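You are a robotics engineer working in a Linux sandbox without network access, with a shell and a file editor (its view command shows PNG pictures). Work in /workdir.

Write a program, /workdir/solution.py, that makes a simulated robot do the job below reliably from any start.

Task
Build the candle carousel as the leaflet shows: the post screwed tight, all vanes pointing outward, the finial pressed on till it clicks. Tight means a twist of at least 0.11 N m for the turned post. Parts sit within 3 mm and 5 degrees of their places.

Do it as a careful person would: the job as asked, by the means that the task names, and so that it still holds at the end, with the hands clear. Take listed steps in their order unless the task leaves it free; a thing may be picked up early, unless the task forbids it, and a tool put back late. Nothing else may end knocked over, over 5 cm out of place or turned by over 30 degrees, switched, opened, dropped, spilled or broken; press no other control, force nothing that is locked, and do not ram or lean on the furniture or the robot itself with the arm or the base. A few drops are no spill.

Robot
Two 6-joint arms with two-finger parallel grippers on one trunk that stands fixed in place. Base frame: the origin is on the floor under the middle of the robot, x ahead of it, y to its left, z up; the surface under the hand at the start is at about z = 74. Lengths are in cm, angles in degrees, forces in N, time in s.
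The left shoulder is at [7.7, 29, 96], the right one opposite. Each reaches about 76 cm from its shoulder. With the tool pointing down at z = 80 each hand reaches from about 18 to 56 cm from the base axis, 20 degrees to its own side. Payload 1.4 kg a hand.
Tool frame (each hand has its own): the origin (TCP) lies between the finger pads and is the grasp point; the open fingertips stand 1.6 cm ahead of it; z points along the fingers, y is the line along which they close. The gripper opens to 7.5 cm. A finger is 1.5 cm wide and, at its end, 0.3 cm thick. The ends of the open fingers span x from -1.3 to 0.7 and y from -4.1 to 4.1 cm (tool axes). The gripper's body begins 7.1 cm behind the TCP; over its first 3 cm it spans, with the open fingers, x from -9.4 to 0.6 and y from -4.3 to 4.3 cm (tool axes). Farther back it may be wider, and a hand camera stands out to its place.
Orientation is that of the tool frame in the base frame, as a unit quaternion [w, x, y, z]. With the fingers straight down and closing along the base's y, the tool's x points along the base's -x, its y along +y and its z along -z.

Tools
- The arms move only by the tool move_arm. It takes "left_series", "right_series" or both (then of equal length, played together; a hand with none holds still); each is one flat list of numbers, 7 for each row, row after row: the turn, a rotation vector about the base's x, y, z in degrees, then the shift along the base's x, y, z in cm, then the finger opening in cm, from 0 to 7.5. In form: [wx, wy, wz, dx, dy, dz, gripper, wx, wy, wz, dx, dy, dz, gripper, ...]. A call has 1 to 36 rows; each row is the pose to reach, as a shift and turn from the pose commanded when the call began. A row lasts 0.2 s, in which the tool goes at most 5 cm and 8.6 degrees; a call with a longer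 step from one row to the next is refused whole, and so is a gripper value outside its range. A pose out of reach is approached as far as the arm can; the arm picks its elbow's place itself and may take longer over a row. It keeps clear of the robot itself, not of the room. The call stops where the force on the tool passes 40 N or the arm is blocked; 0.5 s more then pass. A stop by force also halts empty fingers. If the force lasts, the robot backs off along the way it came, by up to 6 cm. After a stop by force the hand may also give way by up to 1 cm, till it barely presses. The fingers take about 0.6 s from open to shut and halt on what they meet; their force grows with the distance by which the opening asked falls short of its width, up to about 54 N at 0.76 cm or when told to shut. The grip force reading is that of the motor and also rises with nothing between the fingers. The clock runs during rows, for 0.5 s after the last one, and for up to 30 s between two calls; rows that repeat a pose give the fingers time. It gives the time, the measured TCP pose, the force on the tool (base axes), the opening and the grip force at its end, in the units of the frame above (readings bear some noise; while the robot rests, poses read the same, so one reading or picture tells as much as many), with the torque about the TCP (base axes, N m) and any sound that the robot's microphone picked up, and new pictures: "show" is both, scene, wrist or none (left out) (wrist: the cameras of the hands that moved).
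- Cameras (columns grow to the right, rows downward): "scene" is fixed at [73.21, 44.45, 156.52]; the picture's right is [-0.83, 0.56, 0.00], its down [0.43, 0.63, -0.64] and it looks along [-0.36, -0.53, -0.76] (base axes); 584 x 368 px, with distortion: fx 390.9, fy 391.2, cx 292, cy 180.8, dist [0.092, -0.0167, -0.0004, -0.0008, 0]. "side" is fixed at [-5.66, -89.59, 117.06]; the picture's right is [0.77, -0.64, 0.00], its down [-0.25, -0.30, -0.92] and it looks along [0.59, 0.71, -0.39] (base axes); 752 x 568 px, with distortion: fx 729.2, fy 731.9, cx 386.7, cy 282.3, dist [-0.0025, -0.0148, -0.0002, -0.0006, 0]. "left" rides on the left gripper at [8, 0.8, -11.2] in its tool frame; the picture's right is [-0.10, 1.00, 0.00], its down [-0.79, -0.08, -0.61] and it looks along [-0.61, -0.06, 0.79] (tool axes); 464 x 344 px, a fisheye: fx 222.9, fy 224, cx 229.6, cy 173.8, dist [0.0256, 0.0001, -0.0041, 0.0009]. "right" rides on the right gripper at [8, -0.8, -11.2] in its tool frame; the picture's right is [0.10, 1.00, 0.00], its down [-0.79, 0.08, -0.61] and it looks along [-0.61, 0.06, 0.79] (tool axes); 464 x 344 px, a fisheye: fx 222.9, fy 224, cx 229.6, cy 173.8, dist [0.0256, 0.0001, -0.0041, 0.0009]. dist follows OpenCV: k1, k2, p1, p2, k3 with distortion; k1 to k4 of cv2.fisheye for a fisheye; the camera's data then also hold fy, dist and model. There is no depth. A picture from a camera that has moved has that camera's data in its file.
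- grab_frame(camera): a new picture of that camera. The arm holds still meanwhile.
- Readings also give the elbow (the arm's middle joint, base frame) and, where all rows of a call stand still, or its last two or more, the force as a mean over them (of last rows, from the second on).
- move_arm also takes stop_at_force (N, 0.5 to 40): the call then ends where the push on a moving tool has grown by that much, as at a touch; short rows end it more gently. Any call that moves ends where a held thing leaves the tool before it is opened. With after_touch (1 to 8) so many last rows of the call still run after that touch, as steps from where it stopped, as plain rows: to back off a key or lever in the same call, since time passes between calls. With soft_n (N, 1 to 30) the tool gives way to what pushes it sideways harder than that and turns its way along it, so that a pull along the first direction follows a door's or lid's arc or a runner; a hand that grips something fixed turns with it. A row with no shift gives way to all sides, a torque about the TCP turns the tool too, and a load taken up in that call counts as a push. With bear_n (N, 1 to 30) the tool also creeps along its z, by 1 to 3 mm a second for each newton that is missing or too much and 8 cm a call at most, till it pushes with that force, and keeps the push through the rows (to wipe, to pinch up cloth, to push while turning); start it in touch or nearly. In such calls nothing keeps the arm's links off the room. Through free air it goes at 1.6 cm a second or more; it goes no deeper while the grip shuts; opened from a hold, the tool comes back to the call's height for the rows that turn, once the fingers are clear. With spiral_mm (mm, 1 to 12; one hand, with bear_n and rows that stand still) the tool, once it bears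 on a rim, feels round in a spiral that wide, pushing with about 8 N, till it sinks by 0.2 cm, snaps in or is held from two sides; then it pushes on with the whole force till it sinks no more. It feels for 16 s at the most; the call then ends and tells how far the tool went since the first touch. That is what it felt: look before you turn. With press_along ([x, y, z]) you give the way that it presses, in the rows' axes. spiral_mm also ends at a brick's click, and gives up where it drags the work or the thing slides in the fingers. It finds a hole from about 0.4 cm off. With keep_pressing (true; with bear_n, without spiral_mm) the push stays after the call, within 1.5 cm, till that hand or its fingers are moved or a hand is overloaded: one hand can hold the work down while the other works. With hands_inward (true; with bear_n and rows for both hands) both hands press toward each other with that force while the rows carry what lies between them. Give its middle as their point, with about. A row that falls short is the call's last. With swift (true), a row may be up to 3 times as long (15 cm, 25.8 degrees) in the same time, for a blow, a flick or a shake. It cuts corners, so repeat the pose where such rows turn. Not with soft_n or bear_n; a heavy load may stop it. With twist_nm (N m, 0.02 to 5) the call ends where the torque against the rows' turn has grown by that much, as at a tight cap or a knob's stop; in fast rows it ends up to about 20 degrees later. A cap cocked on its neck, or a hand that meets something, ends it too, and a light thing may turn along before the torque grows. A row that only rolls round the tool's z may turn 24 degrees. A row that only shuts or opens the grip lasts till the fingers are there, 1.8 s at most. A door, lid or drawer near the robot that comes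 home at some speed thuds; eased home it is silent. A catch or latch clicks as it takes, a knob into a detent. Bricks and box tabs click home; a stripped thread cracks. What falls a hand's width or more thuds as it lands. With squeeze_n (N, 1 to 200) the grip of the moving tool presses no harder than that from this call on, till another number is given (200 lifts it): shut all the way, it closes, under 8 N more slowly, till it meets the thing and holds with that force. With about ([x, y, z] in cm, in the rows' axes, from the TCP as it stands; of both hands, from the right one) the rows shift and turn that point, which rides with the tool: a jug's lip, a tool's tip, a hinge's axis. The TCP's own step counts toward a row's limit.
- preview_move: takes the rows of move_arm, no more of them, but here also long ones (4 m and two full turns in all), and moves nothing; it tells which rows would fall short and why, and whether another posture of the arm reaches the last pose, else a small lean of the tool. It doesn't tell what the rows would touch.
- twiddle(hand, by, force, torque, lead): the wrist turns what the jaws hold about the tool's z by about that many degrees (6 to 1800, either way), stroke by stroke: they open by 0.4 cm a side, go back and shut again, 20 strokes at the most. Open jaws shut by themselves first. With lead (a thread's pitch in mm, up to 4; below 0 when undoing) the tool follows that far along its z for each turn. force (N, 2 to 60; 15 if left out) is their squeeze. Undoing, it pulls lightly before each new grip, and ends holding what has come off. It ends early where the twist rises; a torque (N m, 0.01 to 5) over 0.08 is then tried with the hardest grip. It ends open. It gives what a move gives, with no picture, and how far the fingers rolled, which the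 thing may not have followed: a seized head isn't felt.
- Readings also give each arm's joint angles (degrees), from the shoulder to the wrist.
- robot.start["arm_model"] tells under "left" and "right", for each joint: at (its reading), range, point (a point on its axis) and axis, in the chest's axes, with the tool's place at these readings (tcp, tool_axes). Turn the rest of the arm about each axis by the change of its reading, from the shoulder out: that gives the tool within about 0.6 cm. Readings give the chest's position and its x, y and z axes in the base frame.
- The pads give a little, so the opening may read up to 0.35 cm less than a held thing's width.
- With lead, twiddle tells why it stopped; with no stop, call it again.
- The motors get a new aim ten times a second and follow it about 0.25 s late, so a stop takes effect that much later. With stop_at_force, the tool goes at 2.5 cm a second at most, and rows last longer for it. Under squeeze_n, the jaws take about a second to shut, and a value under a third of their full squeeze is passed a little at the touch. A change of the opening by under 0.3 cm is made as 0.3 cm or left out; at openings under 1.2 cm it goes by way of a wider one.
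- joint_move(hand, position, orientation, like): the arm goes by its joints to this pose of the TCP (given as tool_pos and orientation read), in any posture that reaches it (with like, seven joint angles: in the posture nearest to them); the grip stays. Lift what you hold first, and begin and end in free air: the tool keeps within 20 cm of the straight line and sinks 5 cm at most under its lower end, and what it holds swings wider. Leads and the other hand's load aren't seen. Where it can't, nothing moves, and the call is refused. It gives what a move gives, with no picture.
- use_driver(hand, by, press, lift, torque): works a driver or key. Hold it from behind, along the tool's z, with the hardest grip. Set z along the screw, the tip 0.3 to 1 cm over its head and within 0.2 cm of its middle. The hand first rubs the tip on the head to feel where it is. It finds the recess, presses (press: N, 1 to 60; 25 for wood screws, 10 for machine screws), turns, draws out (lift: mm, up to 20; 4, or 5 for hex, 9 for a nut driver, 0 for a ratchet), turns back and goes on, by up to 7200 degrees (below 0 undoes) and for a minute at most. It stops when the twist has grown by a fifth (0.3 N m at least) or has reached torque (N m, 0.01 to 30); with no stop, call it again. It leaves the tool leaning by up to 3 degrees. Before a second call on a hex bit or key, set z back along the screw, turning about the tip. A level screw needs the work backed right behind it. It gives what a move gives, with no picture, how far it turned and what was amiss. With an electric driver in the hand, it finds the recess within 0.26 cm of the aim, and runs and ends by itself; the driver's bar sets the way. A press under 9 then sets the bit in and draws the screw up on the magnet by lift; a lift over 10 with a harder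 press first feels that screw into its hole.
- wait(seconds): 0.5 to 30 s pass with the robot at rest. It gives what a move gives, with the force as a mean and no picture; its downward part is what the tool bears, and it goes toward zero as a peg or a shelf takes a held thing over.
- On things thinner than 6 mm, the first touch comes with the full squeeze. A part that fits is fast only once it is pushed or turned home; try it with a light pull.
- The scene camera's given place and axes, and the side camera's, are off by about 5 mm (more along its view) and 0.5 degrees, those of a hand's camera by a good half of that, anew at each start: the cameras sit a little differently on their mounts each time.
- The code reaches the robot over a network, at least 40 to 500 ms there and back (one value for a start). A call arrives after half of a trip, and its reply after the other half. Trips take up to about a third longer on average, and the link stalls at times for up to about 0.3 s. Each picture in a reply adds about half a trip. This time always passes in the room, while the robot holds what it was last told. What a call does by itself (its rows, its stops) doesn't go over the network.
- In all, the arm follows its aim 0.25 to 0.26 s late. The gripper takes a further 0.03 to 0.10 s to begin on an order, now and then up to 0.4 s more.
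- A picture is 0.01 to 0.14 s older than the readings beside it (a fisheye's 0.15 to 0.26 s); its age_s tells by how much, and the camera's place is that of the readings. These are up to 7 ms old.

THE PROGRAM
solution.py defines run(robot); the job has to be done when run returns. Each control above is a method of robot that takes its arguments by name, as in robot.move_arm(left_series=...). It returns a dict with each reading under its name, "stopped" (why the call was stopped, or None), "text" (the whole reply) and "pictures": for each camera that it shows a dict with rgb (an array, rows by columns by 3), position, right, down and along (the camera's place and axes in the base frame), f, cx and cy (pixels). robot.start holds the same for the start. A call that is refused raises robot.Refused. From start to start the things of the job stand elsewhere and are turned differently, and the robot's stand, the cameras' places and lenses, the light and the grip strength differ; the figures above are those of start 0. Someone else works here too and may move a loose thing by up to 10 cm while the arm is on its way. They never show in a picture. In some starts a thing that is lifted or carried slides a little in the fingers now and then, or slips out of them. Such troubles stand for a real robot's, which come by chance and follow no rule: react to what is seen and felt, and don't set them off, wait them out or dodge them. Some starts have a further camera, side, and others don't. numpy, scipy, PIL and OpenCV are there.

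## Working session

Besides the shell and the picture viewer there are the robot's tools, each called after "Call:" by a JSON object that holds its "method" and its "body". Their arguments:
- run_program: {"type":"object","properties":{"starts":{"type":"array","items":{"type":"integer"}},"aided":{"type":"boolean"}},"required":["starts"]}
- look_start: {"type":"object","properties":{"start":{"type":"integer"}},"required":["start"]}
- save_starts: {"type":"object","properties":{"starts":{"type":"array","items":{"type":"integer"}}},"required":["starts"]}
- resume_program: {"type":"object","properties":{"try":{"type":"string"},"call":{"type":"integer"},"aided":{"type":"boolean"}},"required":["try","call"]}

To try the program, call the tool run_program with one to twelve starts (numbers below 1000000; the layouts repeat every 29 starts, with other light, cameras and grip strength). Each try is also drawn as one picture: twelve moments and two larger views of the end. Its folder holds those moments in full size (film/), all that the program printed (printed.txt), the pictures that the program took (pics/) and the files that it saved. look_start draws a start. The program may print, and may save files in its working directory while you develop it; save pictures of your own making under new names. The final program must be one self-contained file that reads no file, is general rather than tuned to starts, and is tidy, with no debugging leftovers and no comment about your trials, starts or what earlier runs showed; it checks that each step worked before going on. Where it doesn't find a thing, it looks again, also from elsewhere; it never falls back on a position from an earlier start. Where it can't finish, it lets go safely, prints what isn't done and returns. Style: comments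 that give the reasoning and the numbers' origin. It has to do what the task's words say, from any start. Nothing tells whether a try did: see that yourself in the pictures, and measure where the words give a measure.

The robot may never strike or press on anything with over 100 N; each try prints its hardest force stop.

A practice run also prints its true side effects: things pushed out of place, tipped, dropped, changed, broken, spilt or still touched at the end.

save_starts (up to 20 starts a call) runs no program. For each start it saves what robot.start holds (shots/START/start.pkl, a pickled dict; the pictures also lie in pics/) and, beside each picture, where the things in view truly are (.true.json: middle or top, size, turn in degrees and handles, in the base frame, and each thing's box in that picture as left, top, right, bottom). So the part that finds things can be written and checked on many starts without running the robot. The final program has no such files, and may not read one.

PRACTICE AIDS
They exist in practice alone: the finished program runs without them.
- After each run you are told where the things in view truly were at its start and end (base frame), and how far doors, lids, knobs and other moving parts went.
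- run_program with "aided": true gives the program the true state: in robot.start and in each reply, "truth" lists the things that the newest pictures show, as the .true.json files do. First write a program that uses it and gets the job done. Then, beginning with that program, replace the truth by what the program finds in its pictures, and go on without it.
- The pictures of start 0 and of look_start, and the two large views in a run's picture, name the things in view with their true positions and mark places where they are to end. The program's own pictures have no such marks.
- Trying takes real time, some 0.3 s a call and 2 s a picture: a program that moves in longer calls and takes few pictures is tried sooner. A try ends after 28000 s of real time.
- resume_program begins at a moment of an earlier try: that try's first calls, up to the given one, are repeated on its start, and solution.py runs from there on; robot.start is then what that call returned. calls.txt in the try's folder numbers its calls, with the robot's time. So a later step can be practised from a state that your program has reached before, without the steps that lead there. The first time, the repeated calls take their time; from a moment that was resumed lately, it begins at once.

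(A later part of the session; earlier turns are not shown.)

Call:
{"method": "run_program", "body": {"starts": [70,68,58,59,60,61,62,66,69,71,72,75], "aided": true}}

```text
start 70: the program ran to its end; ended at 1911 s after 930 calls; force stops 0; side effects: none; picture: runs/040_start70/film.png
truly, at the start (base frame, cm): round carousel base middle [59.1, -0.5, 75.5], turned -90.0 degrees; brass candle socket middle [63.9, 30.8, 75.6], turned -136.0 degrees; small red taper middle [55.4, 33.8, 78.0], turned -90.0 degrees; brass candle socket middle [63.0, 18.2, 75.6], turned 41.0 degrees; small red taper middle [55.4, 26.6, 78.0], turned -90.0 degrees; brass candle socket middle [38.6, 18.9, 75.6], turned -18.0 degrees; small red taper middle [55.4, 19.4, 78.0], turned -90.0 degrees; brass candle socket middle [49.8, 33.7, 75.8], turned 65.0 degrees; small red taper middle [55.4, 12.2, 78.0], turned -90.0 degrees; vane hub middle [62.9, -23.8, 76.4], turned -77.0 degrees; wooden vane middle [43.9, -14.0, 75.3], turned 12.0 degrees; wooden vane middle [41.0, -41.0, 75.3], turned -119.0 degrees; wooden vane middle [43.0, -27.4, 75.0], turned -98.0 degrees; wooden vane middle [49.3, -40.1, 75.2], turned 88.0 degrees; wooden vane middle [66.7, -43.6, 75.3], turned -17.0 degrees; wooden vane middle [47.7, -52.7, 75.3], turned 129.0 degrees
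truly, at the end (base frame, cm): round carousel base middle [41.4, -9.0, 75.5], turned -118.0 degrees; brass candle socket middle [48.3, -7.0, 76.3], turned 159.0 degrees; small red taper middle [39.3, -2.1, 79.6], turned -133.0 degrees; brass candle socket middle [34.5, -11.1, 76.3], turned 82.0 degrees; small red taper middle [48.3, -7.0, 79.6], turned -148.0 degrees; brass candle socket middle [43.5, -15.9, 76.3], turned 12.0 degrees; small red taper middle [34.5, -11.1, 79.6], turned -88.0 degrees; brass candle socket middle [39.3, -2.1, 76.3], turned 5.0 degrees; small red taper middle [43.5, -15.8, 79.6], turned -43.0 degrees; vane hub middle [41.4, -9.0, 92.4], turned -170.0 degrees; wooden vane middle [43.8, -2.5, 92.1], turned 70.0 degrees; wooden vane middle [34.5, -10.1, 92.1], turned -170.0 degrees; wooden vane middle [48.2, -7.8, 92.1], turned 10.0 degrees; wooden vane middle [61.1, -25.6, 75.3], turned -115.0 degrees; wooden vane middle [36.9, -3.6, 92.1], turned 130.0 degrees; wooden vane middle [45.8, -14.3, 92.1], turned -50.0 degrees
Setback: no way was found to take the vane
Setback: the vane is not where it was
Setback: the left arm has no free way back
Setback: the left arm has no free way back
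Setback: the left arm has no free way back
Setback: the left arm has no free way back
Setback: the left arm has no free way back
Setback: the left arm has no free way back
Setback: the left arm has no free way back
END the left arm has no free way back calls 929 cpu 187

start 68: the program ran to its end; ended at 8364 s after 3022 calls; force stops 0; side effects: none; picture: runs/040_start68/film.png
truly, at the start (base frame, cm): round carousel base middle [49.4, -2.6, 75.5], turned -107.0 degrees; brass candle socket middle [65.5, 31.9, 75.6], turned 43.0 degrees; small red taper middle [55.4, 33.8, 78.0], turned -90.0 degrees; brass candle socket middle [41.9, 42.8, 75.6], turned -115.0 degrees; small red taper middle [55.4, 26.6, 78.0], turned -90.0 degrees; brass candle socket middle [66.2, 20.8, 75.6], turned -111.0 degrees; small red taper middle [55.4, 19.4, 78.0], turned -90.0 degrees; brass candle socket middle [49.9, 13.7, 75.8], turned -145.0 degrees; small red taper middle [55.4, 12.2, 78.0], turned -90.0 degrees; vane hub middle [64.4, -53.8, 76.4], turned 176.0 degrees; wooden vane middle [40.8, -49.8, 75.3], turned -86.0 degrees; wooden vane middle [37.6, -24.3, 75.3], turned 73.0 degrees; wooden vane middle [57.4, -26.7, 75.3], turned -84.0 degrees; wooden vane middle [50.2, -37.1, 76.4], turned 0.0 degrees; wooden vane middle [62.7, -28.7, 75.3], turned 101.0 degrees; wooden vane middle [50.8, -58.1, 75.3], turned -151.0 degrees
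truly, at the end (base frame, cm): round carousel base middle [43.0, -10.2, 75.5], turned -97.0 degrees; brass candle socket middle [47.4, -15.9, 76.3], turned 35.0 degrees; small red taper middle [50.5, 46.9, 77.4], turned -74.0 degrees; brass candle socket middle [37.3, -14.7, 76.3], turned -104.0 degrees; small red taper middle [48.7, -5.8, 79.6], turned -40.0 degrees; brass candle socket middle [48.7, -5.8, 76.3], turned 157.0 degrees; small red taper middle [38.6, -4.5, 79.5], turned -140.0 degrees; brass candle socket middle [38.5, -4.5, 76.3], turned 171.0 degrees; small red taper middle [42.2, -7.6, 76.5], turned -83.0 degrees; vane hub middle [64.4, -53.8, 76.4], turned 176.0 degrees; wooden vane middle [40.8, -49.8, 75.3], turned -86.0 degrees; wooden vane middle [43.0, 49.7, 75.3], turned -156.0 degrees; wooden vane middle [57.4, -26.7, 75.3], turned -84.0 degrees; wooden vane middle [50.2, -37.1, 76.4], turned 0.0 degrees; wooden vane middle [62.7, -28.7, 75.3], turned 101.0 degrees; wooden vane middle [50.8, -58.1, 75.3], turned -151.0 degrees
Setback: no way was found to take the post
Setback: the post can't be brought to its place as it is held
Setback: the taper is not where it was
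Setback: the left arm can't reach that far
Setback: the taper is not where it was
Setback: the left arm can't reach that far
Setback: the left arm can't reach that far
Setback: the taper is not where it was
Setback: the taper is not where it was
Setback: not found: taper
Setback: not found: taper
Setback: the right arm fell short of its goal
Setback: not found: taper
Setback: not found: taper
Setback: not found: taper
Setback: the right arm was stopped: out of reach
Setback: not found: taper
Setback: not found: taper
Setback: not found: taper
Setback: not found: taper
END not found: taper calls 3021 cpu 1468

start 58: the program ran to its end; ended at 2006 s after 904 calls; force stops 0; side effects: none; picture: runs/040_start58/film.png
truly, at the start (base frame, cm): round carousel base middle [52.4, -12.8, 75.5], turned -4.0 degrees; brass candle socket middle [62.7, 5.5, 75.6], turned 167.0 degrees; small red taper middle [45.4, 28.8, 78.0], turned -90.0 degrees; brass candle socket middle [30.1, -2.5, 75.6], turned 57.0 degrees; small red taper middle [45.4, 21.6, 78.0], turned -90.0 degrees; brass candle socket middle [40.7, 13.4, 75.6], turned -101.0 degrees; small red taper middle [45.4, 14.4, 78.0], turned -90.0 degrees; brass candle socket middle [30.1, -10.2, 75.6], turned 79.0 degrees; small red taper middle [45.4, 7.2, 78.0], turned -90.0 degrees; vane hub middle [53.3, -29.1, 76.4], turned -92.0 degrees; wooden vane middle [34.6, -17.0, 75.3], turned 81.0 degrees; wooden vane middle [33.6, -53.1, 75.8], turned -33.0 degrees; wooden vane middle [45.7, -45.8, 75.3], turned 100.0 degrees; wooden vane middle [29.6, -32.0, 75.3], turned -76.0 degrees; wooden vane middle [58.4, -42.2, 75.3], turned -62.0 degrees; wooden vane middle [54.3, -58.1, 75.3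], turned 164.0 degrees
truly, at the end (base frame, cm): round carousel base middle [35.1, -6.3, 75.5], turned 0.0 degrees; brass candle socket middle [30.0, -11.5, 76.3], turned -149.0 degrees; small red taper middle [30.0, -1.2, 79.6], turned -133.0 degrees; brass candle socket middle [30.0, -1.2, 76.3], turned 100.0 degrees; small red taper middle [40.2, -1.2, 79.6], turned -150.0 degrees; brass candle socket middle [40.2, -1.2, 76.3], turned -110.0 degrees; small red taper middle [40.2, -11.3, 79.6], turned -30.0 degrees; brass candle socket middle [40.2, -11.4, 76.3], turned 105.0 degrees; small red taper middle [30.0, -11.5, 79.6], turned 134.0 degrees; vane hub middle [35.1, -6.3, 92.4], turned -129.0 degrees; wooden vane middle [37.5, -12.8, 92.1], turned -69.0 degrees; wooden vane middle [30.7, -11.7, 92.1], turned -129.0 degrees; wooden vane middle [28.2, -5.2, 92.1], turned 171.0 degrees; wooden vane middle [39.5, -0.9, 92.1], turned 51.0 degrees; wooden vane middle [32.6, 0.2, 92.1], turned 111.0 degrees; wooden vane middle [41.9, -7.4, 92.1], turned -9.0 degrees
END None calls 903 cpu 115

start 59: the program ran to its end; ended at 2316 s after 1097 calls; force stops 0; side effects: none; picture: runs/040_start59/film.png
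truly, at the start (base frame, cm): round carousel base middle [64.1, 10.9, 75.5], turned 4.0 degrees; brass candle socket middle [47.0, 9.3, 75.6], turned -148.0 degrees; small red taper middle [40.4, 38.8, 78.0], turned -90.0 degrees; brass candle socket middle [27.6, 21.8, 75.7], turned 67.0 degrees; small red taper middle [40.4, 31.6, 78.0], turned -90.0 degrees; brass candle socket middle [47.8, 19.3, 75.6], turned 163.0 degrees; small red taper middle [40.4, 24.4, 78.0], turned -90.0 degrees; brass candle socket middle [54.1, 26.4, 75.6], turned 6.0 degrees; small red taper middle [40.4, 17.2, 78.0], turned -90.0 degrees; vane hub middle [53.4, -20.6, 76.4], turned -45.0 degrees; wooden vane middle [47.6, -1.0, 75.3], turned 105.0 degrees; wooden vane middle [35.2, -21.7, 76.4], turned 0.0 degrees; wooden vane middle [26.3, -23.5, 75.3], turned -66.0 degrees; wooden vane middle [26.5, -7.0, 75.3], turned 82.0 degrees; wooden vane middle [40.8, -48.1, 75.3], turned 26.0 degrees; wooden vane middle [41.8, -37.7, 75.3], turned 149.0 degrees
truly, at the end (base frame, cm): round carousel base middle [34.3, 3.2, 75.5], turned -75.0 degrees; brass candle socket middle [30.7, -3.0, 76.3], turned 81.0 degrees; small red taper middle [30.7, -3.0, 79.6], turned 104.0 degrees; brass candle socket middle [37.9, 9.4, 76.3], turned 63.0 degrees; small red taper middle [28.1, 6.9, 79.6], turned -120.0 degrees; brass candle socket middle [28.1, 6.8, 76.3], turned 151.0 degrees; small red taper middle [37.9, 9.5, 79.6], turned -136.0 degrees; brass candle socket middle [40.5, -0.4, 76.3], turned -62.0 degrees; small red taper middle [40.4, -0.4, 79.6], turned -121.0 degrees; vane hub middle [34.2, 3.2, 92.4], turned 122.0 degrees; wooden vane middle [30.6, 9.1, 92.1], turned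 122.0 degrees; wooden vane middle [37.5, 9.3, 92.1], turned 62.0 degrees; wooden vane middle [37.9, -2.7, 92.1], turned -58.0 degrees; wooden vane middle [30.9, -2.9, 92.1], turned -118.0 degrees; wooden vane middle [27.3, 3.0, 92.1], turned -178.0 degrees; wooden vane middle [41.2, 3.4, 92.1], turned 2.0 degrees
Setback: the finial can't be brought to its place as it is held
Setback: the finial can't be brought to its place as it is held
Setback: the finial can't be brought to its place as it is held
Setback: the finial can't be brought to its place as it is held
Setback: the finial can't be brought to its place as it is held
Setback: the finial can't be brought to its place as it is held
Setback: the post is not where it was
Setback: the post is not where it was
Setback: the finial can't be brought to its place as it is held
Setback: the finial can't be brought to its place as it is held
Setback: the finial can't be brought to its place as it is held
Setback: the finial can't be brought to its place as it is held
Setback: the finial can't be brought to its place as it is held
Setback: the finial can't be brought to its place as it is held
Setback: the finial can't be brought to its place as it is held
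END the finial can't be brought to its place as it is held calls 1096 cpu 168

start 60: the program ran to its end; ended at 1787 s after 1007 calls; force stops 0; side effects: none; picture: runs/040_start60/film.png
truly, at the start (base frame, cm): round carousel base middle [49.4, -2.4, 75.5], turned -71.0 degrees; brass candle socket middle [52.7, 31.7, 75.6], turned 67.0 degrees; small red taper middle [45.4, 33.8, 78.0], turned -90.0 degrees; brass candle socket middle [50.7, 23.1, 75.6], turned 43.0 degrees; small red taper middle [45.4, 26.6, 78.0], turned -90.0 degrees; brass candle socket middle [28.6, 35.1, 75.6], turned 101.0 degrees; small red taper middle [45.4, 19.4, 78.0], turned -90.0 degrees; brass candle socket middle [32.8, 4.4, 75.6], turned 163.0 degrees; small red taper middle [45.4, 12.2, 78.0], turned -90.0 degrees; vane hub middle [57.2, -29.8, 76.4], turned 168.0 degrees; wooden vane middle [44.3, -23.2, 75.3], turned 35.0 degrees; wooden vane middle [29.8, -21.8, 75.3], turned 58.0 degrees; wooden vane middle [28.8, -10.2, 75.3], turned 149.0 degrees; wooden vane middle [46.4, -45.6, 75.3], turned 8.0 degrees; wooden vane middle [44.0, -36.9, 75.3], turned -153.0 degrees; wooden vane middle [62.4, -47.6, 75.3], turned -140.0 degrees
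truly, at the end (base frame, cm): round carousel base middle [35.5, -1.9, 75.5], turned -69.0 degrees; brass candle socket middle [32.5, -8.5, 76.3], turned -173.0 degrees; small red taper middle [38.4, 4.6, 79.6], turned -157.0 degrees; brass candle socket middle [38.5, 4.6, 76.3], turned -2.0 degrees; small red taper middle [42.1, -4.9, 79.6], turned -113.0 degrees; brass candle socket middle [42.1, -4.9, 76.3], turned 120.0 degrees; small red taper middle [32.5, -8.5, 79.6], turned 50.0 degrees; brass candle socket middle [28.9, 1.0, 76.3], turned -72.0 degrees; small red taper middle [28.9, 1.0, 79.6], turned -100.0 degrees; vane hub middle [35.5, -1.9, 92.4], turned 107.0 degrees; wooden vane middle [30.7, -7.0, 92.1], turned -133.0 degrees; wooden vane middle [37.5, -8.5, 92.1], turned -73.0 degrees; wooden vane middle [28.7, -0.4, 92.1], turned 167.0 degrees; wooden vane middle [33.4, 4.7, 92.1], turned 107.0 degrees; wooden vane middle [40.2, 3.2, 92.1], turned 47.0 degrees; wooden vane middle [42.3, -3.4, 92.1], turned -13.0 degrees
Setback: the taper doesn't sit in its place
END None calls 1006 cpu 136

start 61: the program ran to its end; ended at 2496 s after 1159 calls; force stops 0; side effects: none; picture: runs/040_start61/film.png
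truly, at the start (base frame, cm): round carousel base middle [52.6, -2.8, 75.5], turned -88.0 degrees; brass candle socket middle [61.5, 11.3, 75.6], turned -140.0 degrees; small red taper middle [50.4, 38.8, 78.0], turned -90.0 degrees; brass candle socket middle [63.2, 21.9, 75.6], turned -67.0 degrees; small red taper middle [50.4, 31.6, 78.0], turned -90.0 degrees; brass candle socket middle [37.1, 13.9, 75.6], turned -48.0 degrees; small red taper middle [50.4, 24.4, 78.0], turned -90.0 degrees; brass candle socket middle [32.3, 26.4, 75.6], turned 110.0 degrees; small red taper middle [50.4, 17.2, 78.0], turned -90.0 degrees; vane hub middle [52.9, -20.5, 76.4], turned -113.0 degrees; wooden vane middle [35.5, 2.5, 75.3], turned 4.0 degrees; wooden vane middle [59.7, -41.7, 75.3], turned 3.0 degrees; wooden vane middle [50.8, -35.1, 75.3], turned -166.0 degrees; wooden vane middle [33.7, -30.9, 75.3], turned -51.0 degrees; wooden vane middle [44.6, -57.9, 75.3], turned -150.0 degrees; wooden vane middle [45.2, -42.5, 76.4], turned 0.0 degrees
truly, at the end (base frame, cm): round carousel base middle [39.4, 4.6, 75.5], turned -87.0 degrees; brass candle socket middle [44.2, 10.0, 76.3], turned -175.0 degrees; small red taper middle [34.1, 9.5, 79.6], turned -133.0 degrees; brass candle socket middle [44.8, -0.1, 76.3], turned -125.0 degrees; small red taper middle [44.2, 10.0, 79.6], turned -176.0 degrees; brass candle socket middle [34.6, -0.8, 76.3], turned -167.0 degrees; small red taper middle [44.8, -0.1, 79.6], turned -163.0 degrees; brass candle socket middle [34.1, 9.5, 76.3], turned 140.0 degrees; small red taper middle [34.6, -0.7, 79.6], turned 109.0 degrees; vane hub middle [39.5, 4.6, 92.4], turned 19.0 degrees; wooden vane middle [40.7, 11.4,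 92.1], turned 79.0 degrees; wooden vane middle [44.7, 0.1, 92.1], turned -41.0 degrees; wooden vane middle [38.2, -2.2, 92.1], turned -101.0 degrees; wooden vane middle [34.2, 9.1, 92.1], turned 139.0 degrees; wooden vane middle [46.0, 6.9, 92.1], turned 19.0 degrees; wooden vane middle [32.9, 2.3, 92.1], turned -161.0 degrees
Setback: the post is not where it was
Setback: the post is not where it was
Setback: the socket lies otherwise than it seemed
Setback: the right camera found no place to watch from
Setback: the socket lies otherwise than it seemed
Setback: the left arm can't reach that far
END None calls 1158 cpu 183

start 62: the program ran to its end; ended at 2164 s after 1067 calls; force stops 0; side effects: none; picture: runs/040_start62/film.png
truly, at the start (base frame, cm): round carousel base middle [54.3, 4.8, 75.5], turned 24.0 degrees; brass candle socket middle [37.6, 23.3, 75.7], turned 11.0 degrees; small red taper middle [50.4, 43.8, 78.0], turned -90.0 degrees; brass candle socket middle [34.8, 50.2, 75.6], turned -40.0 degrees; small red taper middle [50.4, 36.6, 78.0], turned -90.0 degrees; brass candle socket middle [70.0, 40.4, 75.6], turned -117.0 degrees; small red taper middle [50.4, 29.4, 78.0], turned -90.0 degrees; brass candle socket middle [71.1, 19.8, 75.6], turned -78.0 degrees; small red taper middle [50.4, 22.2, 78.0], turned -90.0 degrees; vane hub middle [59.0, -16.3, 76.4], turned -81.0 degrees; wooden vane middle [45.2, -11.5, 76.4], turned 0.0 degrees; wooden vane middle [34.5, -12.9, 75.3], turned 103.0 degrees; wooden vane middle [34.7, 5.8, 75.3], turned 31.0 degrees; wooden vane middle [43.3, -44.5, 75.3], turned -30.0 degrees; wooden vane middle [58.5, -38.1, 75.3], turned -48.0 degrees; wooden vane middle [34.3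, -26.0, 75.3], turned 86.0 degrees
truly, at the end (base frame, cm): round carousel base middle [40.7, 6.9, 75.5], turned 47.0 degrees; brass candle socket middle [40.4, 14.1, 76.3], turned 49.0 degrees; small red taper middle [40.4, 14.1, 79.6], turned -148.0 degrees; brass candle socket middle [47.9, 7.2, 76.3], turned -87.0 degrees; small red taper middle [47.9, 7.2, 79.6], turned -133.0 degrees; brass candle socket middle [33.4, 6.7, 76.3], turned -178.0 degrees; small red taper middle [40.9, -0.2, 79.6], turned 64.0 degrees; brass candle socket middle [40.9, -0.2, 76.3], turned -20.0 degrees; small red taper middle [33.4, 6.7, 79.6], turned 64.0 degrees; vane hub middle [40.7, 7.0, 92.4], turned 46.0 degrees; wooden vane middle [45.4, 12.0, 92.1], turned 46.0 degrees; wooden vane middle [33.9, 8.6, 92.1], turned 166.0 degrees; wooden vane middle [35.9, 1.9, 92.1], turned -134.0 degrees; wooden vane middle [38.7, 13.6, 92.1], turned 106.0 degrees; wooden vane middle [47.4, 5.3, 92.1], turned -14.0 degrees; wooden vane middle [42.7, 0.3, 92.1], turned -74.0 degrees
Setback: the vane did not find its hole
Setback: the fingers missed the hub's pin
END None calls 1066 cpu 155

start 66: the program ran to its end; ended at 1847 s after 949 calls; force stops 0; side effects: none; picture: runs/040_start66/film.png
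truly, at the start (base frame, cm): round carousel base middle [66.9, 26.3, 75.5], turned -5.0 degrees; brass candle socket middle [40.4, 14.7, 75.6], turned 141.0 degrees; small red taper middle [50.4, 43.8, 78.0], turned -90.0 degrees; brass candle socket middle [37.6, 37.5, 75.7], turned -100.0 degrees; small red taper middle [50.4, 36.6, 78.0], turned -90.0 degrees; brass candle socket middle [35.2, 45.3, 75.6], turned 138.0 degrees; small red taper middle [50.4, 29.4, 78.0], turned -90.0 degrees; brass candle socket middle [68.3, 41.1, 75.6], turned -54.0 degrees; small red taper middle [50.4, 22.2, 78.0], turned -90.0 degrees; vane hub middle [55.0, 1.5, 76.4], turned -171.0 degrees; wooden vane middle [41.5, 0.9, 75.3], turned -22.0 degrees; wooden vane middle [61.2, -14.0, 75.3], turned 160.0 degrees; wooden vane middle [45.2, -21.9, 76.4], turned 0.0 degrees; wooden vane middle [35.3, -27.4, 75.3], turned -66.0 degrees; wooden vane middle [55.3, -32.8, 75.3], turned -126.0 degrees; wooden vane middle [35.1, -15.5, 75.3], turned -134.0 degrees
truly, at the end (base frame, cm): round carousel base middle [40.7, 7.7, 75.5], turned -67.0 degrees; brass candle socket middle [38.0, 1.0, 76.3], turned 24.0 degrees; small red taper middle [38.0, 1.1, 79.6], turned 95.0 degrees; brass candle socket middle [43.5, 14.4, 76.3], turned -129.0 degrees; small red taper middle [43.5, 14.4, 79.6], turned -158.0 degrees; brass candle socket middle [47.4, 5.0, 76.3], turned 131.0 degrees; small red taper middle [47.4, 5.0, 79.6], turned -143.0 degrees; brass candle socket middle [34.1, 10.5, 76.3], turned 163.0 degrees; small red taper middle [34.1, 10.5, 79.6], turned -113.0 degrees; vane hub middle [40.7, 7.8, 92.4], turned 68.0 degrees; wooden vane middle [36.4, 13.2, 92.1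], turned 128.0 degrees; wooden vane middle [47.6, 8.7, 92.1], turned 8.0 degrees; wooden vane middle [38.2, 1.3, 92.1], turned -112.0 degrees; wooden vane middle [33.9, 6.8, 92.1], turned -172.0 degrees; wooden vane middle [45.0, 2.3, 92.1], turned -52.0 degrees; wooden vane middle [43.3, 14.2, 92.1], turned 68.0 degrees
END None calls 948 cpu 122

start 69: the program ran to its end; ended at 2345 s after 1091 calls; force stops 0; side effects: none; picture: runs/040_start69/film.png
truly, at the start (base frame, cm): round carousel base middle [56.9, -7.6, 75.5], turned -88.0 degrees; brass candle socket middle [60.9, 19.4, 75.6], turned -9.0 degrees; small red taper middle [50.4, 28.8, 78.0], turned -90.0 degrees; brass candle socket middle [59.8, 7.9, 75.6], turned -139.0 degrees; small red taper middle [50.4, 21.6, 78.0], turned -90.0 degrees; brass candle socket middle [38.4, -4.0, 75.6], turned 149.0 degrees; small red taper middle [50.4, 14.4, 78.0], turned -90.0 degrees; brass candle socket middle [37.7, 2.7, 75.6], turned -73.0 degrees; small red taper middle [50.4, 7.2, 78.0], turned -90.0 degrees; vane hub middle [61.1, -29.1, 76.4], turned -84.0 degrees; wooden vane middle [58.7, -40.2, 75.3], turned -43.0 degrees; wooden vane middle [45.6, -50.0, 74.8], turned 73.0 degrees; wooden vane middle [37.6, -25.4, 75.3], turned -121.0 degrees; wooden vane middle [34.4, -54.1, 75.3], turned -168.0 degrees; wooden vane middle [52.3, -64.6, 75.3], turned -176.0 degrees; wooden vane middle [70.6, -54.3, 75.3], turned -100.0 degrees
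truly, at the end (base frame, cm): round carousel base middle [39.8, -6.6, 75.5], turned -66.0 degrees; brass candle socket middle [33.1, -4.0, 76.3], turned 2.0 degrees; small red taper middle [46.5, -9.1, 79.6], turned -113.0 degrees; brass candle socket middle [42.4, 0.1, 76.3], turned -165.0 degrees; small red taper middle [33.2, -4.0, 79.6], turned 54.0 degrees; brass candle socket middle [46.5, -9.2, 76.3], turned 127.0 degrees; small red taper middle [42.5, 0.0, 79.6], turned -127.0 degrees; brass candle socket middle [37.1, -13.3, 76.3], turned 174.0 degrees; small red taper middle [37.1, -13.2, 79.6], turned -97.0 degrees; vane hub middle [39.8, -6.6, 92.4], turned 135.0 degrees; wooden vane middle [34.9, -1.6, 92.1], turned 135.0 degrees; wooden vane middle [46.5, -4.8, 92.1], turned 15.0 degrees; wooden vane middle [33.1, -8.4, 92.1], turned -165.0 degrees; wooden vane middle [41.7, 0.1, 92.1], turned 75.0 degrees; wooden vane middle [38.0, -13.3, 92.1], turned -105.0 degrees; wooden vane middle [44.7, -11.5, 92.1], turned -45.0 degrees
Setback: the base is not where it was
END None calls 1090 cpu 137

start 71: the program ran to its end; ended at 1776 s after 936 calls; force stops 0; side effects: none; picture: runs/040_start71/film.png
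truly, at the start (base frame, cm): round carousel base middle [48.0, 0.9, 75.5], turned -25.0 degrees; brass candle socket middle [30.1, 34.4, 75.6], turned -126.0 degrees; small red taper middle [45.4, 38.8, 78.0], turned -90.0 degrees; brass candle socket middle [57.9, 42.3, 75.6], turned -18.0 degrees; small red taper middle [45.4, 31.6, 78.0], turned -90.0 degrees; brass candle socket middle [27.8, 8.6, 75.6], turned -38.0 degrees; small red taper middle [45.4, 24.4, 78.0], turned -90.0 degrees; brass candle socket middle [29.0, 18.9, 75.6], turned 13.0 degrees; small red taper middle [45.4, 17.2, 78.0], turned -90.0 degrees; vane hub middle [53.7, -19.3, 76.4], turned 83.0 degrees; wooden vane middle [56.0, -48.8, 75.3], turned -137.0 degrees; wooden vane middle [30.2, -18.5, 75.3], turned -109.0 degrees; wooden vane middle [40.2, -26.9, 76.4], turned 0.0 degrees; wooden vane middle [36.5, -46.9, 75.3], turned 180.0 degrees; wooden vane middle [42.5, -17.9, 75.3], turned 94.0 degrees; wooden vane middle [58.4, -33.3, 75.3], turned -56.0 degrees
truly, at the end (base frame, cm): round carousel base middle [35.5, -1.4, 75.5], turned -65.0 degrees; brass candle socket middle [38.0, 5.4, 76.3], turned -145.0 degrees; small red taper middle [28.9, 1.1, 79.6], turned 55.0 degrees; brass candle socket middle [33.0, -8.2, 76.3], turned 65.0 degrees; small red taper middle [38.0, 5.4, 79.6], turned -140.0 degrees; brass candle socket middle [28.8, 1.1, 76.3], turned 150.0 degrees; small red taper middle [33.0, -8.1, 79.6], turned 54.0 degrees; brass candle socket middle [42.3, -3.9, 76.3], turned 42.0 degrees; small red taper middle [42.3, -3.9, 79.6], turned -96.0 degrees; vane hub middle [35.5, -1.4, 92.4], turned -51.0 degrees; wooden vane middle [38.1, 5.1, 92.1], turned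 69.0 degrees; wooden vane middle [33.0, -7.9, 92.1], turned -111.0 degrees; wooden vane middle [39.9, -6.8, 92.1], turned -51.0 degrees; wooden vane middle [31.2, 4.0, 92.1], turned 129.0 degrees; wooden vane middle [28.7, -2.5, 92.1], turned -171.0 degrees; wooden vane middle [42.4, -0.3, 92.1], turned 9.0 degrees
Setback: the fingers missed the hub's pin
END None calls 935 cpu 133

start 72: the program ran to its end; ended at 2453 s after 1322 calls; force stops 0; side effects: none; picture: runs/040_start72/film.png
truly, at the start (base frame, cm): round carousel base middle [61.1, 0.0, 75.5], turned -85.0 degrees; brass candle socket middle [40.9, 50.0, 75.6], turned 70.0 degrees; small red taper middle [55.4, 38.8, 78.0], turned -90.0 degrees; brass candle socket middle [64.3, 37.8, 75.6], turned -100.0 degrees; small red taper middle [55.4, 31.6, 78.0], turned -90.0 degrees; brass candle socket middle [76.7, 23.8, 75.6], turned -54.0 degrees; small red taper middle [55.4, 24.4, 78.0], turned -90.0 degrees; brass candle socket middle [40.4, 16.5, 75.6], turned -38.0 degrees; small red taper middle [55.4, 17.2, 78.0], turned -90.0 degrees; vane hub middle [67.1, -19.1, 76.4], turned -33.0 degrees; wooden vane middle [38.6, -8.9, 75.3], turned -109.0 degrees; wooden vane middle [63.9, -50.0, 75.3], turned -91.0 degrees; wooden vane middle [37.9, -28.7, 75.3], turned 101.0 degrees; wooden vane middle [41.1, -53.0, 75.3], turned -170.0 degrees; wooden vane middle [53.4, -48.0, 75.3], turned -27.0 degrees; wooden vane middle [58.9, -36.8, 75.3], turned 138.0 degrees
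truly, at the end (base frame, cm): round carousel base middle [42.4, -5.1, 75.5], turned -45.0 degrees; brass candle socket middle [42.4, 2.1, 76.3], turned 3.0 degrees; small red taper middle [35.3, -5.2, 79.6], turned 30.0 degrees; brass candle socket middle [49.6, -5.0, 76.3], turned -150.0 degrees; small red taper middle [42.5, -12.3, 79.6], turned -44.0 degrees; brass candle socket middle [42.5, -12.3, 76.3], turned -91.0 degrees; small red taper middle [49.6, -5.0, 79.6], turned -173.0 degrees; brass candle socket middle [35.3, -5.1, 76.3], turned 143.0 degrees; small red taper middle [42.4, 2.1, 79.6], turned -117.0 degrees; vane hub middle [42.5, -5.1, 92.4], turned 42.0 degrees; wooden vane middle [37.3, -9.7, 92.1], turned -138.0 degrees; wooden vane middle [43.9, -11.9, 92.1], turned -78.0 degrees; wooden vane middle [49.1, -7.3, 92.1], turned -18.0 degrees; wooden vane middle [35.9, -2.9, 92.1], turned 162.0 degrees; wooden vane middle [47.7, -0.5, 92.1], turned 42.0 degrees; wooden vane middle [41.1, 1.7, 92.1], turned 102.0 degrees
Setback: the left arm can't reach that far
Setback: the socket lies otherwise than it seemed
Setback: the vane can't be brought to its place as it is held
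Setback: the base is not where it was
Setback: the vane did not find its hole
END None calls 1321 cpu 209

start 75: the program ran to its end; ended at 1991 s after 1033 calls; force stops 0; side effects: none; picture: runs/040_start75/film.png
truly, at the start (base frame, cm): round carousel base middle [44.1, -18.6, 75.5], turned 9.0 degrees; brass candle socket middle [55.8, 0.0, 75.6], turned 166.0 degrees; small red taper middle [45.4, 23.8, 78.0], turned -90.0 degrees; brass candle socket middle [42.2, 32.8, 75.6], turned -23.0 degrees; small red taper middle [45.4, 16.6, 78.0], turned -90.0 degrees; brass candle socket middle [57.3, 12.5, 75.6], turned 75.0 degrees; small red taper middle [45.4, 9.4, 78.0], turned -90.0 degrees; brass candle socket middle [29.4, 17.6, 75.6], turned -154.0 degrees; small red taper middle [45.4, 2.2, 78.0], turned -90.0 degrees; vane hub middle [58.4, -59.2, 76.4], turned -80.0 degrees; wooden vane middle [33.6, -47.8, 75.3], turned -90.0 degrees; wooden vane middle [46.1, -37.5, 75.3], turned 79.0 degrees; wooden vane middle [29.9, -23.1, 75.3], turned -111.0 degrees; wooden vane middle [56.7, -38.6, 75.3], turned 176.0 degrees; wooden vane middle [32.2, -66.8, 75.3], turned -157.0 degrees; wooden vane middle [56.0, -70.3, 75.3], turned 179.0 degrees
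truly, at the end (base frame, cm): round carousel base middle [35.8, -10.8, 75.5], turned -8.0 degrees; brass candle socket middle [40.1, -16.6, 76.3], turned -156.0 degrees; small red taper middle [31.5, -5.0, 79.6], turned -113.0 degrees; brass candle socket middle [30.0, -15.1, 76.3], turned -141.0 degrees; small red taper middle [30.0, -15.1, 79.6], turned -71.0 degrees; brass candle socket middle [41.6, -6.5, 76.3], turned 31.0 degrees; small red taper middle [41.6, -6.5, 79.6], turned -129.0 degrees; brass candle socket middle [31.5, -5.0, 76.3], turned -130.0 degrees; small red taper middle [40.1, -16.6, 79.6], turned -38.0 degrees; vane hub middle [35.8, -10.8, 92.4], turned 170.0 degrees; wooden vane middle [33.5, -4.2, 92.1], turned 110.0 degrees; wooden vane middle [40.3, -5.5, 92.1], turned 50.0 degrees; wooden vane middle [29.0, -9.5, 92.1], turned 170.0 degrees; wooden vane middle [38.1, -17.3, 92.1], turned -70.0 degrees; wooden vane middle [31.3, -16.1, 92.1], turned -130.0 degrees; wooden vane middle [42.6, -12.0, 92.1], turned -10.0 degrees
Setback: the post can't be brought to its place as it is held
Setback: the post is not where it was
Setback: the socket is not where it was
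END None calls 1032 cpu 169
```

```bash
cd /workdir; cat ctx.py; grep -n "FAILURE\|STEP" runs/040_start70/trace.txt | tail -16 | cut -c1-200; tail -45 runs/040_start70/trace.txt | cut -c1-220
```

```text
import sys,re
# ctx.py RUN_startS call before after [width]
for a in sys.argv[1:]:
    run,call,b,af,*w=a.split(':'); L=open(f'runs/{run}/trace.txt').read().split('\n')
    ks=[i for i,l in enumerate(L) if (m:=re.match(r'\[(\d+) ',l)) and int(m[1])<=int(call)]; k=ks[-1]
    print('==',run)
    for l in L[max(0,k-int(b)):k+int(af)+1]: print(re.sub(r' +',' ',re.sub(r' \d+s\]',']',l))[:int(w[0]) if w else 150])
367:[737 1681s] STEP 737 cpu 122 fitted 12
390:[778 1760s] STEP 778 cpu 126 fitted 13
418:[834 1880s] STEP 834 cpu 131 fitted 14
437:[869 1955s] STEP 869 cpu 133 fitted 15
438:[869 1956s] FAILURE Blocked('no way was found to take the vane') choose < fetch < fit < step < work
440:[881 1978s] STEP 881 cpu 137 fitted 15
441:[881 1978s] STEP 881 cpu 137 fitted 15
452:[902 2021s] FAILURE Lost('the vane is not where it was') expect < put_down < fetch < fit < step < work
456:[926 2083s] STEP 926 cpu 146 fitted 15
458:[926 2089s] FAILURE Failed('the left arm has no free way back') rest < reach < pick < fetch < fit < step < work
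460:[926 2095s] FAILURE Failed('the left arm has no free way back') rest < reach < pick < fetch < fit < step < work
462:[926 2101s] FAILURE Failed('the left arm has no free way back') rest < reach < pick < fetch < fit < step < work
464:[926 2107s] FAILURE Failed('the left arm has no free way back') rest < reach < pick < fetch < fit < step < work
466:[926 2113s] FAILURE Failed('the left arm has no free way back') rest < reach < pick < fetch < fit < step < work
468:[926 2118s] FAILURE Failed('the left arm has no free way back') rest < reach < pick < fetch < fit < step < work
470:[926 2123s] FAILURE Failed('the left arm has no free way back') rest < reach < pick < fetch < fit < step < work
[855 1924s] look vane 0.8 [-0.01 -0.03 -0.05] hub 0.77 [-0.01  0.03 -0.  ] post 0.79 [ 0.01  0.03 -0.03] base None [0.01 0.01 0.  ] vane 0.81 [-0.04  0.04 -0.01] vane 0.82 [-0.03  0.08  0.06] vane 0.86 [-0.01  0.03 -0.02
[855 1924s] off [ 0.05 -0.1   1.74] [-0.31 -0.27  0.25] grip [-0.04  0.12  0.05  0.    0.   -0.  ]
[859 1929s] look vane 0.81 [0.01 0.   0.06] hub 0.77 [ 0.01  0.01 -0.01] post 0.79 [ 0.01  0.   -0.02] base None [ 0.01  0.01 -0.  ] vane 0.82 [ 0.02  0.02 -0.02] vane 0.86 [ 0.02 -0.01 -0.03] vane 0.83 [ 0.01  0.   -0. 
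[859 1929s] off [ 0.02 -0.03  1.85] [-0.05  0.25  0.09] grip [-0.07  0.12  0.04  0.    0.   -0.  ]
[862 1935s] look vane 0.74 [ 0.01  0.07 -0.01] hub 0.77 [-0.01 -0.    0.02] post 0.79 [0.01 0.03 0.01] base None [0.02 0.01 0.  ] vane 0.76 [ 0.01 -0.05 -0.06] vane 0.9 [0.   0.01 0.04] vane 0.76 [-0.02 -0.04  0.04] vane
[862 1935s] off [0.02 0.01 0.88] [ 0.01 -0.15  0.21] grip [ 0.03  0.08  0.09  0.    0.   -0.  ]
[862 1935s] dip vane False True
[864 1944s] sink 3 [ 0.08 -0.17 -0.02  0.02  0.01 -0.05] [-1.0, -2.7, 7.5] 
[869 1955s] look hub 0.76 [-0.03 -0.02 -0.01] post 0.87 [ 0.01 -0.   -0.07] base 0.93 [-0.03 -0.02  0.  ] vane 0.7 [-0.04  0.02 -0.09] vane 0.88 [-0.03 -0.02 -0.03] vane 0.73 [ 0.05 -0.02 -0.01] vane 0.8 [-0.01  0.02 -0.
[869 1955s] left [ 1.36  0.18 -0.92  0.06  0.02 -0.01]
[869 1955s] STEP 869 cpu 133 fitted 15
[869 1956s] FAILURE Blocked('no way was found to take the vane') choose < fetch < fit < step < work
[881 1978s] inspect [('base', (0.87)), ('hub', (0.76)), ('taper', (0.86)), ('taper', (0.91)), ('taper', (0.87)), ('taper', (0.9)), ('socket', (0.79)), ('socket', (0.81)), ('socket', (0.76)), ('vane', (0.85)), ('vane', (0
[881 1978s] STEP 881 cpu 137 fitted 15
[881 1978s] STEP 881 cpu 137 fitted 15
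[881 1979s] pick vane right 80 0 [ 50.5 -39.8  75.3] 38
[883 1986s] look vane 0.88 [-0.02 -0.01 -0.05]
[885 1988s] look vane 0.85 [-0.01  0.01 -0.01]
[891 1996s] closed 1.19 [ 0.07  0.31  0.33  0.    0.01 -0.03]
[893 1999s] look vane 0.78 [0.02 0.   0.01]
[893 1999s] put vane [ 61.7 -20.7  75.5] 11 0
[896 2010s] look vane 0.79 [ 0.08  0.01 -0.02]
[898 2013s] down [-0.13 -0.05 -0.02  0.01 -0.13 -0.06]
[902 2021s] guessed vane 0.03 2 13
[902 2021s] look vane 0.21 [ 1.72 -1.29 -0.02]
[902 2021s] FAILURE Lost('the vane is not where it was') expect < put_down < fetch < fit < step < work
[914 2051s] inspect [('base', (0.87)), ('hub', (0.79)), ('taper', (0.9)), ('taper', (0.86)), ('taper', (0.85)), ('taper', (0.89)), ('socket', (0.8)), ('socket', (0.83)), ('socket', (0.8)), ('vane', (0.82)), ('vane', (0.8
[914 2051s] seated? vane 0.22 [-3.23 -5.74 -3.84  0.06  0.2  -0.68]
[926 2083s] found 1 [('vane', ([ 62.1, -25.1,  75.3]), 82)] missing [] []
[926 2083s] STEP 926 cpu 146 fitted 15
[926 2084s] pick vane right 130 0 [ 62.1 -25.1  75.3] 47
[926 2089s] FAILURE Failed('the left arm has no free way back') rest < reach < pick < fetch < fit < step < work
[926 2090s] pick vane right 130 0 [ 62.1 -25.1  75.3] 47
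[926 2095s] FAILURE Failed('the left arm has no free way back') rest < reach < pick < fetch < fit < step < work
[926 2096s] pick vane right 98 0 [ 62.1 -25.1  75.3] 47
[926 2101s] FAILURE Failed('the left arm has no free way back') rest < reach < pick < fetch < fit < step < work
[926 2102s] pick vane right 130 0 [ 62.1 -25.1  75.3] 47
[926 2107s] FAILURE Failed('the left arm has no free way back') rest < reach < pick < fetch < fit < step < work
[926 2108s] pick vane right 98 0 [ 62.1 -25.1  75.3] 47
[926 2113s] FAILURE Failed('the left arm has no free way back') rest < reach < pick < fetch < fit < step < work
[926 2114s] pick vane right 130 0 [ 62.1 -25.1  75.3] 47
[926 2118s] FAILURE Failed('the left arm has no free way back') rest < reach < pick < fetch < fit < step < work
[926 2120s] pick vane right 57 0 [ 62.1 -25.1  75.3] 40
[926 2123s] FAILURE Failed('the left arm has no free way back') rest < reach < pick < fetch < fit < step < work
[929 2153s] END the left arm has no free way back cpu 187
```

```bash
cd /workdir && grep -n "pick finial" runs/040_start59/trace.txt | head -3; awk '/pick finial/{f=1} f' runs/040_start59/trace.txt | head -70 | cut -c1-200
```

```text
313:[606 1496s] pick finial right 17 0 [ 40.  -11.4  75.1] 1
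461:[879 2128s] pick finial right 14 0 [ 46.2 -22.1  75.1] 21
474:[902 2175s] pick finial right 14 0 [ 43.8 -36.   75.1] 21
[606 1496s] pick finial right 17 0 [ 40.  -11.4  75.1] 1
[610 1508s] look finial 0.91 [-0.02  0.01 -0.02]
[612 1510s] look finial 0.9 [ 0.01 -0.   -0.02]
[615 1514s] closed 2.18 [-0.41 -0.02 -0.14 -0.05  0.07 -0.07]
[617 1517s] look finial 0.75 [-0.05 -0.02 -0.04]
[617 1517s] put finial [ 48.1 -23.4  75.4] 101 0
[619 1521s] look finial 0.73 [-0.03  0.13  0.09]
[621 1525s] down [-0.01 -0.34  0.19 -0.09  0.06  0.04]
[625 1529s] look finial 0.77 [-0.57 -0.22 -0.01]
[625 1529s] STEP 625 cpu 116 fitted 10
[625 1530s] spin left 2 2 4
[627 1534s] look hub 0.87 [-0.05 -0.13 -0.  ] post 0.87 [-0.06 -0.05 -0.01] base 0.96 [-0.07 -0.05  0.  ]
[630 1542s] closed 0.74 [-0.44 -0.16  0.05 -0.04 -0.05  0.1 ]
[634 1551s] look hub 0.87 [-0.04  0.1  -0.02] post 0.81 [ 0.06  0.04 -0.01] base 0.93 [ 0.03  0.04 -0.  ]
[634 1551s] pick vane right 7 0 [ 35.8 -22.   76.4] 17
[636 1555s] look vane 0.88 [ 0.02 -0.06  0.02]
[638 1557s] look vane 0.74 [-0.    0.02  0.02]
[642 1562s] closed 1.24 [ 0.01  0.22 -0.01  0.09  0.04  0.09]
[644 1567s] guessed vane 0.34 11 21
[644 1567s] look vane 0.58 [-0.18 -0.07 -0.27]
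[647 1585s] watch [11.31  7.34 13.84]
[649 1592s] guessed vane 0.44 181 195
[649 1592s] look vane 0.65 [0.03 0.14 0.21] hub 0.82 [-0.05 -0.    0.05] post 0.82 [-0.08 -0.04  0.04] base 0.97 [-0.02 -0.02  0.  ]
[649 1592s] off [-0.07  0.08  2.96] [ 0.57 -9.84  0.  ] grip [-0.6   2.66 -0.04 -0.38 -0.   -0.07]
[653 1602s] look vane 0.68 [0.14 0.01 0.05] hub 0.79 [ 0.03  0.05 -0.  ] post 0.82 [ 0.02  0.06 -0.01] base 0.96 [-0.01  0.04  0.  ]
[653 1602s] off [0.11 0.09 1.75] [0.24 0.01 0.57] grip [-0.03 -0.18  0.02 -0.   -0.    0.  ]
[656 1605s] look vane 0.65 [-0.01 -0.   -0.  ] hub 0.8 [0.01 0.02 0.  ] post 0.8 [ 0.01  0.01 -0.  ] base 0.96 [0.02 0.02 0.  ]
[656 1605s] off [-0.02 -0.01  1.67] [0.29 0.68 1.18] grip [-0.   -0.03  0.   -0.   -0.    0.  ]
[659 1612s] look vane 0.65 [-0.02  0.03 -0.  ] hub 0.82 [-0.01 -0.02 -0.  ] post 0.82 [ 0.01 -0.   -0.  ] base 0.93 [-0.02 -0.01  0.  ]
[659 1612s] off [-0.04 -0.01  1.04] [-0.15  0.16 -0.07] grip [ 0.08 -0.05  0.06  0.   -0.   -0.  ]
[659 1612s] dip vane False True
[661 1621s] sink 3 [-0.07  0.4  -0.09 -0.01 -0.02 -0.1 ] [2.0, 1.0, 7.6] 
[666 1630s] look hub 0.78 [0.   0.05 0.01] post 0.82 [-0.04  0.    0.01] base 0.87 [0.02 0.01 0.  ] vane 0.84 [0.03 0.   0.05]
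[666 1630s] left [ 0.78 -0.16 -0.38  0.05 -0.01  0.04]
[666 1630s] STEP 666 cpu 126 fitted 11
[666 1630s] pick vane left 104 0 [ 26.8 -23.7  75.3] 24
[669 1638s] look vane 0.85 [ 0.03 -0.09 -0.05]
[671 1640s] look vane 0.85 [-0.01  0.   -0.  ]
[677 1648s] closed 1.3 [-0.34 -0.53  0.76  0.07 -0.06 -0.01]
[679 1651s] look vane 0.71 [-0.01  0.03 -0.07]
[682 1668s] watch [-14.1   -5.22   3.97]
[684 1670s] look vane 0.68 [ 0.4   0.13 -0.04] hub 0.77 [ 0.04 -0.13  0.04] post 0.74 [ 0.13 -0.07 -0.  ] base 0.82 [ 0.05 -0.09  0.  ] vane 0.65 [ 0.06 -0.14 -0.06]
[684 1670s] off [ 0.01 -0.14  2.57] [-2.36 -0.43  1.45] grip [ 0.14  2.07  0.06 -0.07  0.    0.06]
[690 1678s] look vane 0.69 [-0.13 -0.04 -0.  ] hub 0.74 [0.03 0.08 0.  ] post 0.72 [-0.    0.05 -0.01] base 0.83 [ 0.01  0.06 -0.  ] vane 0.68 [0.06 0.09 0.  ]
[690 1678s] off [0.13 0.06 1.85] [ 0.19  0.71 -1.7 ] grip [ 0.04 -0.02  0.05 -0.    0.    0.  ]
[695 1685s] look vane 0.68 [ 0.07  0.04 -0.03] hub 0.73 [0.01 0.01 0.  ] post 0.75 [0.01 0.02 0.  ] base 0.82 [ 0.01  0.01 -0.  ] vane 0.68 [0.01 0.02 0.01]
[695 1685s] off [-0.1  -0.14  1.68] [-0.44 -0.21 -0.32] grip [0.03 0.03 0.04 0.   0.   0.  ]
[700 1691s] look vane 0.69 [-0.05 -0.02  0.01] hub 0.74 [ 0.   -0.01  0.  ] post 0.75 [-0.01  0.01 -0.  ] base 0.82 [-0.  0. -0.] vane 0.67 [ 0.02 -0.01 -0.02]
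[700 1691s] off [0.05 0.01 1.83] [ 0.35  0.59 -2.26] grip [ 0.06 -0.02  0.04 -0.    0.    0.  ]
[703 1697s] look vane 0.7 [0.01 0.   0.04] hub 0.73 [-0.01  0.01  0.01] post 0.69 [ 0.01  0.02 -0.05] base 0.83 [-0.01  0.01 -0.  ] vane 0.66 [-0.01  0.03  0.03]
[703 1697s] off [ 0.02 -0.05  0.97] [0.06 0.18 0.41] grip [ 0.07 -0.02  0.05  0.   -0.   -0.  ]
[703 1697s] dip vane False True
[705 1707s] sink 3 [ 0.23  0.07 -0.2  -0.02  0.03  0.06] [-6.3, 0.9, 3.7] 
[710 1715s] look hub 0.76 [ 0.03 -0.    0.02] post 0.71 [-0.06  0.01  0.06] base 0.83 [ 0.    0.01 -0.  ] vane 0.67 [0.07 0.01 0.02] vane 0.78 [-0.02 -0.05  0.12]
[710 1715s] left [-1.9  -0.03 -0.35  0.05 -0.03  0.1 ]
[710 1715s] STEP 710 cpu 130 fitted 12
[710 1716s] pick vane right 104 0 [ 45.1 -29.3  75.3] 24
[712 1721s] look vane 0.91 [-0.06  0.11  0.11]
[714 1723s] look vane 0.93 [0.01 0.1  0.  ]
[718 1728s] closed 1.3 [-0.46  0.43  0.13  0.13  0.11  0.03]
[720 1732s] look vane 0.9 [-0.08  0.07  0.07]
[723 1748s] watch [-9.18  6.5   9.55]
[725 1752s] look vane 0.7 [ 0.12  0.17 -0.07] hub 0.79 [-0.09 -0.   -0.03] post 0.8 [-0.11  0.01 -0.03] base 0.96 [-0.11  0.   -0.  ] vane 0.75 [-0.07  0.06  0.04] vane 0.77 [-0.04 -0.07 -0.09]
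[725 1752s] off [-0.01  0.15  2.69] [ 0.3   0.56 -1.02] grip [ 1.05  0.09  0.11 -0.    0.    0.12]
[731 1761s] look vane 0.71 [ 0.06 -0.03 -0.02] hub 0.78 [ 0.03 -0.01 -0.01] post 0.76 [ 0.05 -0.02 -0.  ] base 0.94 [0.   0.01 0.  ] vane 0.77 [ 0.03 -0.05 -0.02] vane 0.79 [ 0.05 -0.   -0.  ]
[731 1761s] off [ 0.04 -0.05  1.58] [-0.03  0.01  0.14] grip [-0.02  0.07 -0.09 -0.    0.    0.  ]
[736 1767s] look vane 0.72 [-0.01 -0.05 -0.04] hub 0.77 [ 0.02 -0.   -0.01] post 0.78 [ 0.04 -0.   -0.01] base 0.93 [ 0.03 -0.01  0.  ] vane 0.81 [ 0.03  0.   -0.  ] vane 0.79 [ 0.01 -0.02 -0.01]
[736 1767s] off [-0.01  0.    1.89] [ 0.52  0.4  -0.12] grip [-0.02 -0.   -0.01  0.    0.    0.  ]
[739 1773s] look vane 0.84 [-0.    0.03 -0.01] hub 0.78 [-0.   -0.04 -0.  ] post 0.77 [-0.   -0.02 -0.06] base 0.91 [-0.01 -0.   -0.  ] vane 0.77 [-0.04 -0.02  0.03] vane 0.82 [ 0.02 -0.    0.02]
[739 1773s] off [ 0.02 -0.01  0.9 ] [ 0.01 -0.18  0.29] grip [-0.09  0.05 -0.01  0.    0.    0.  ]
```

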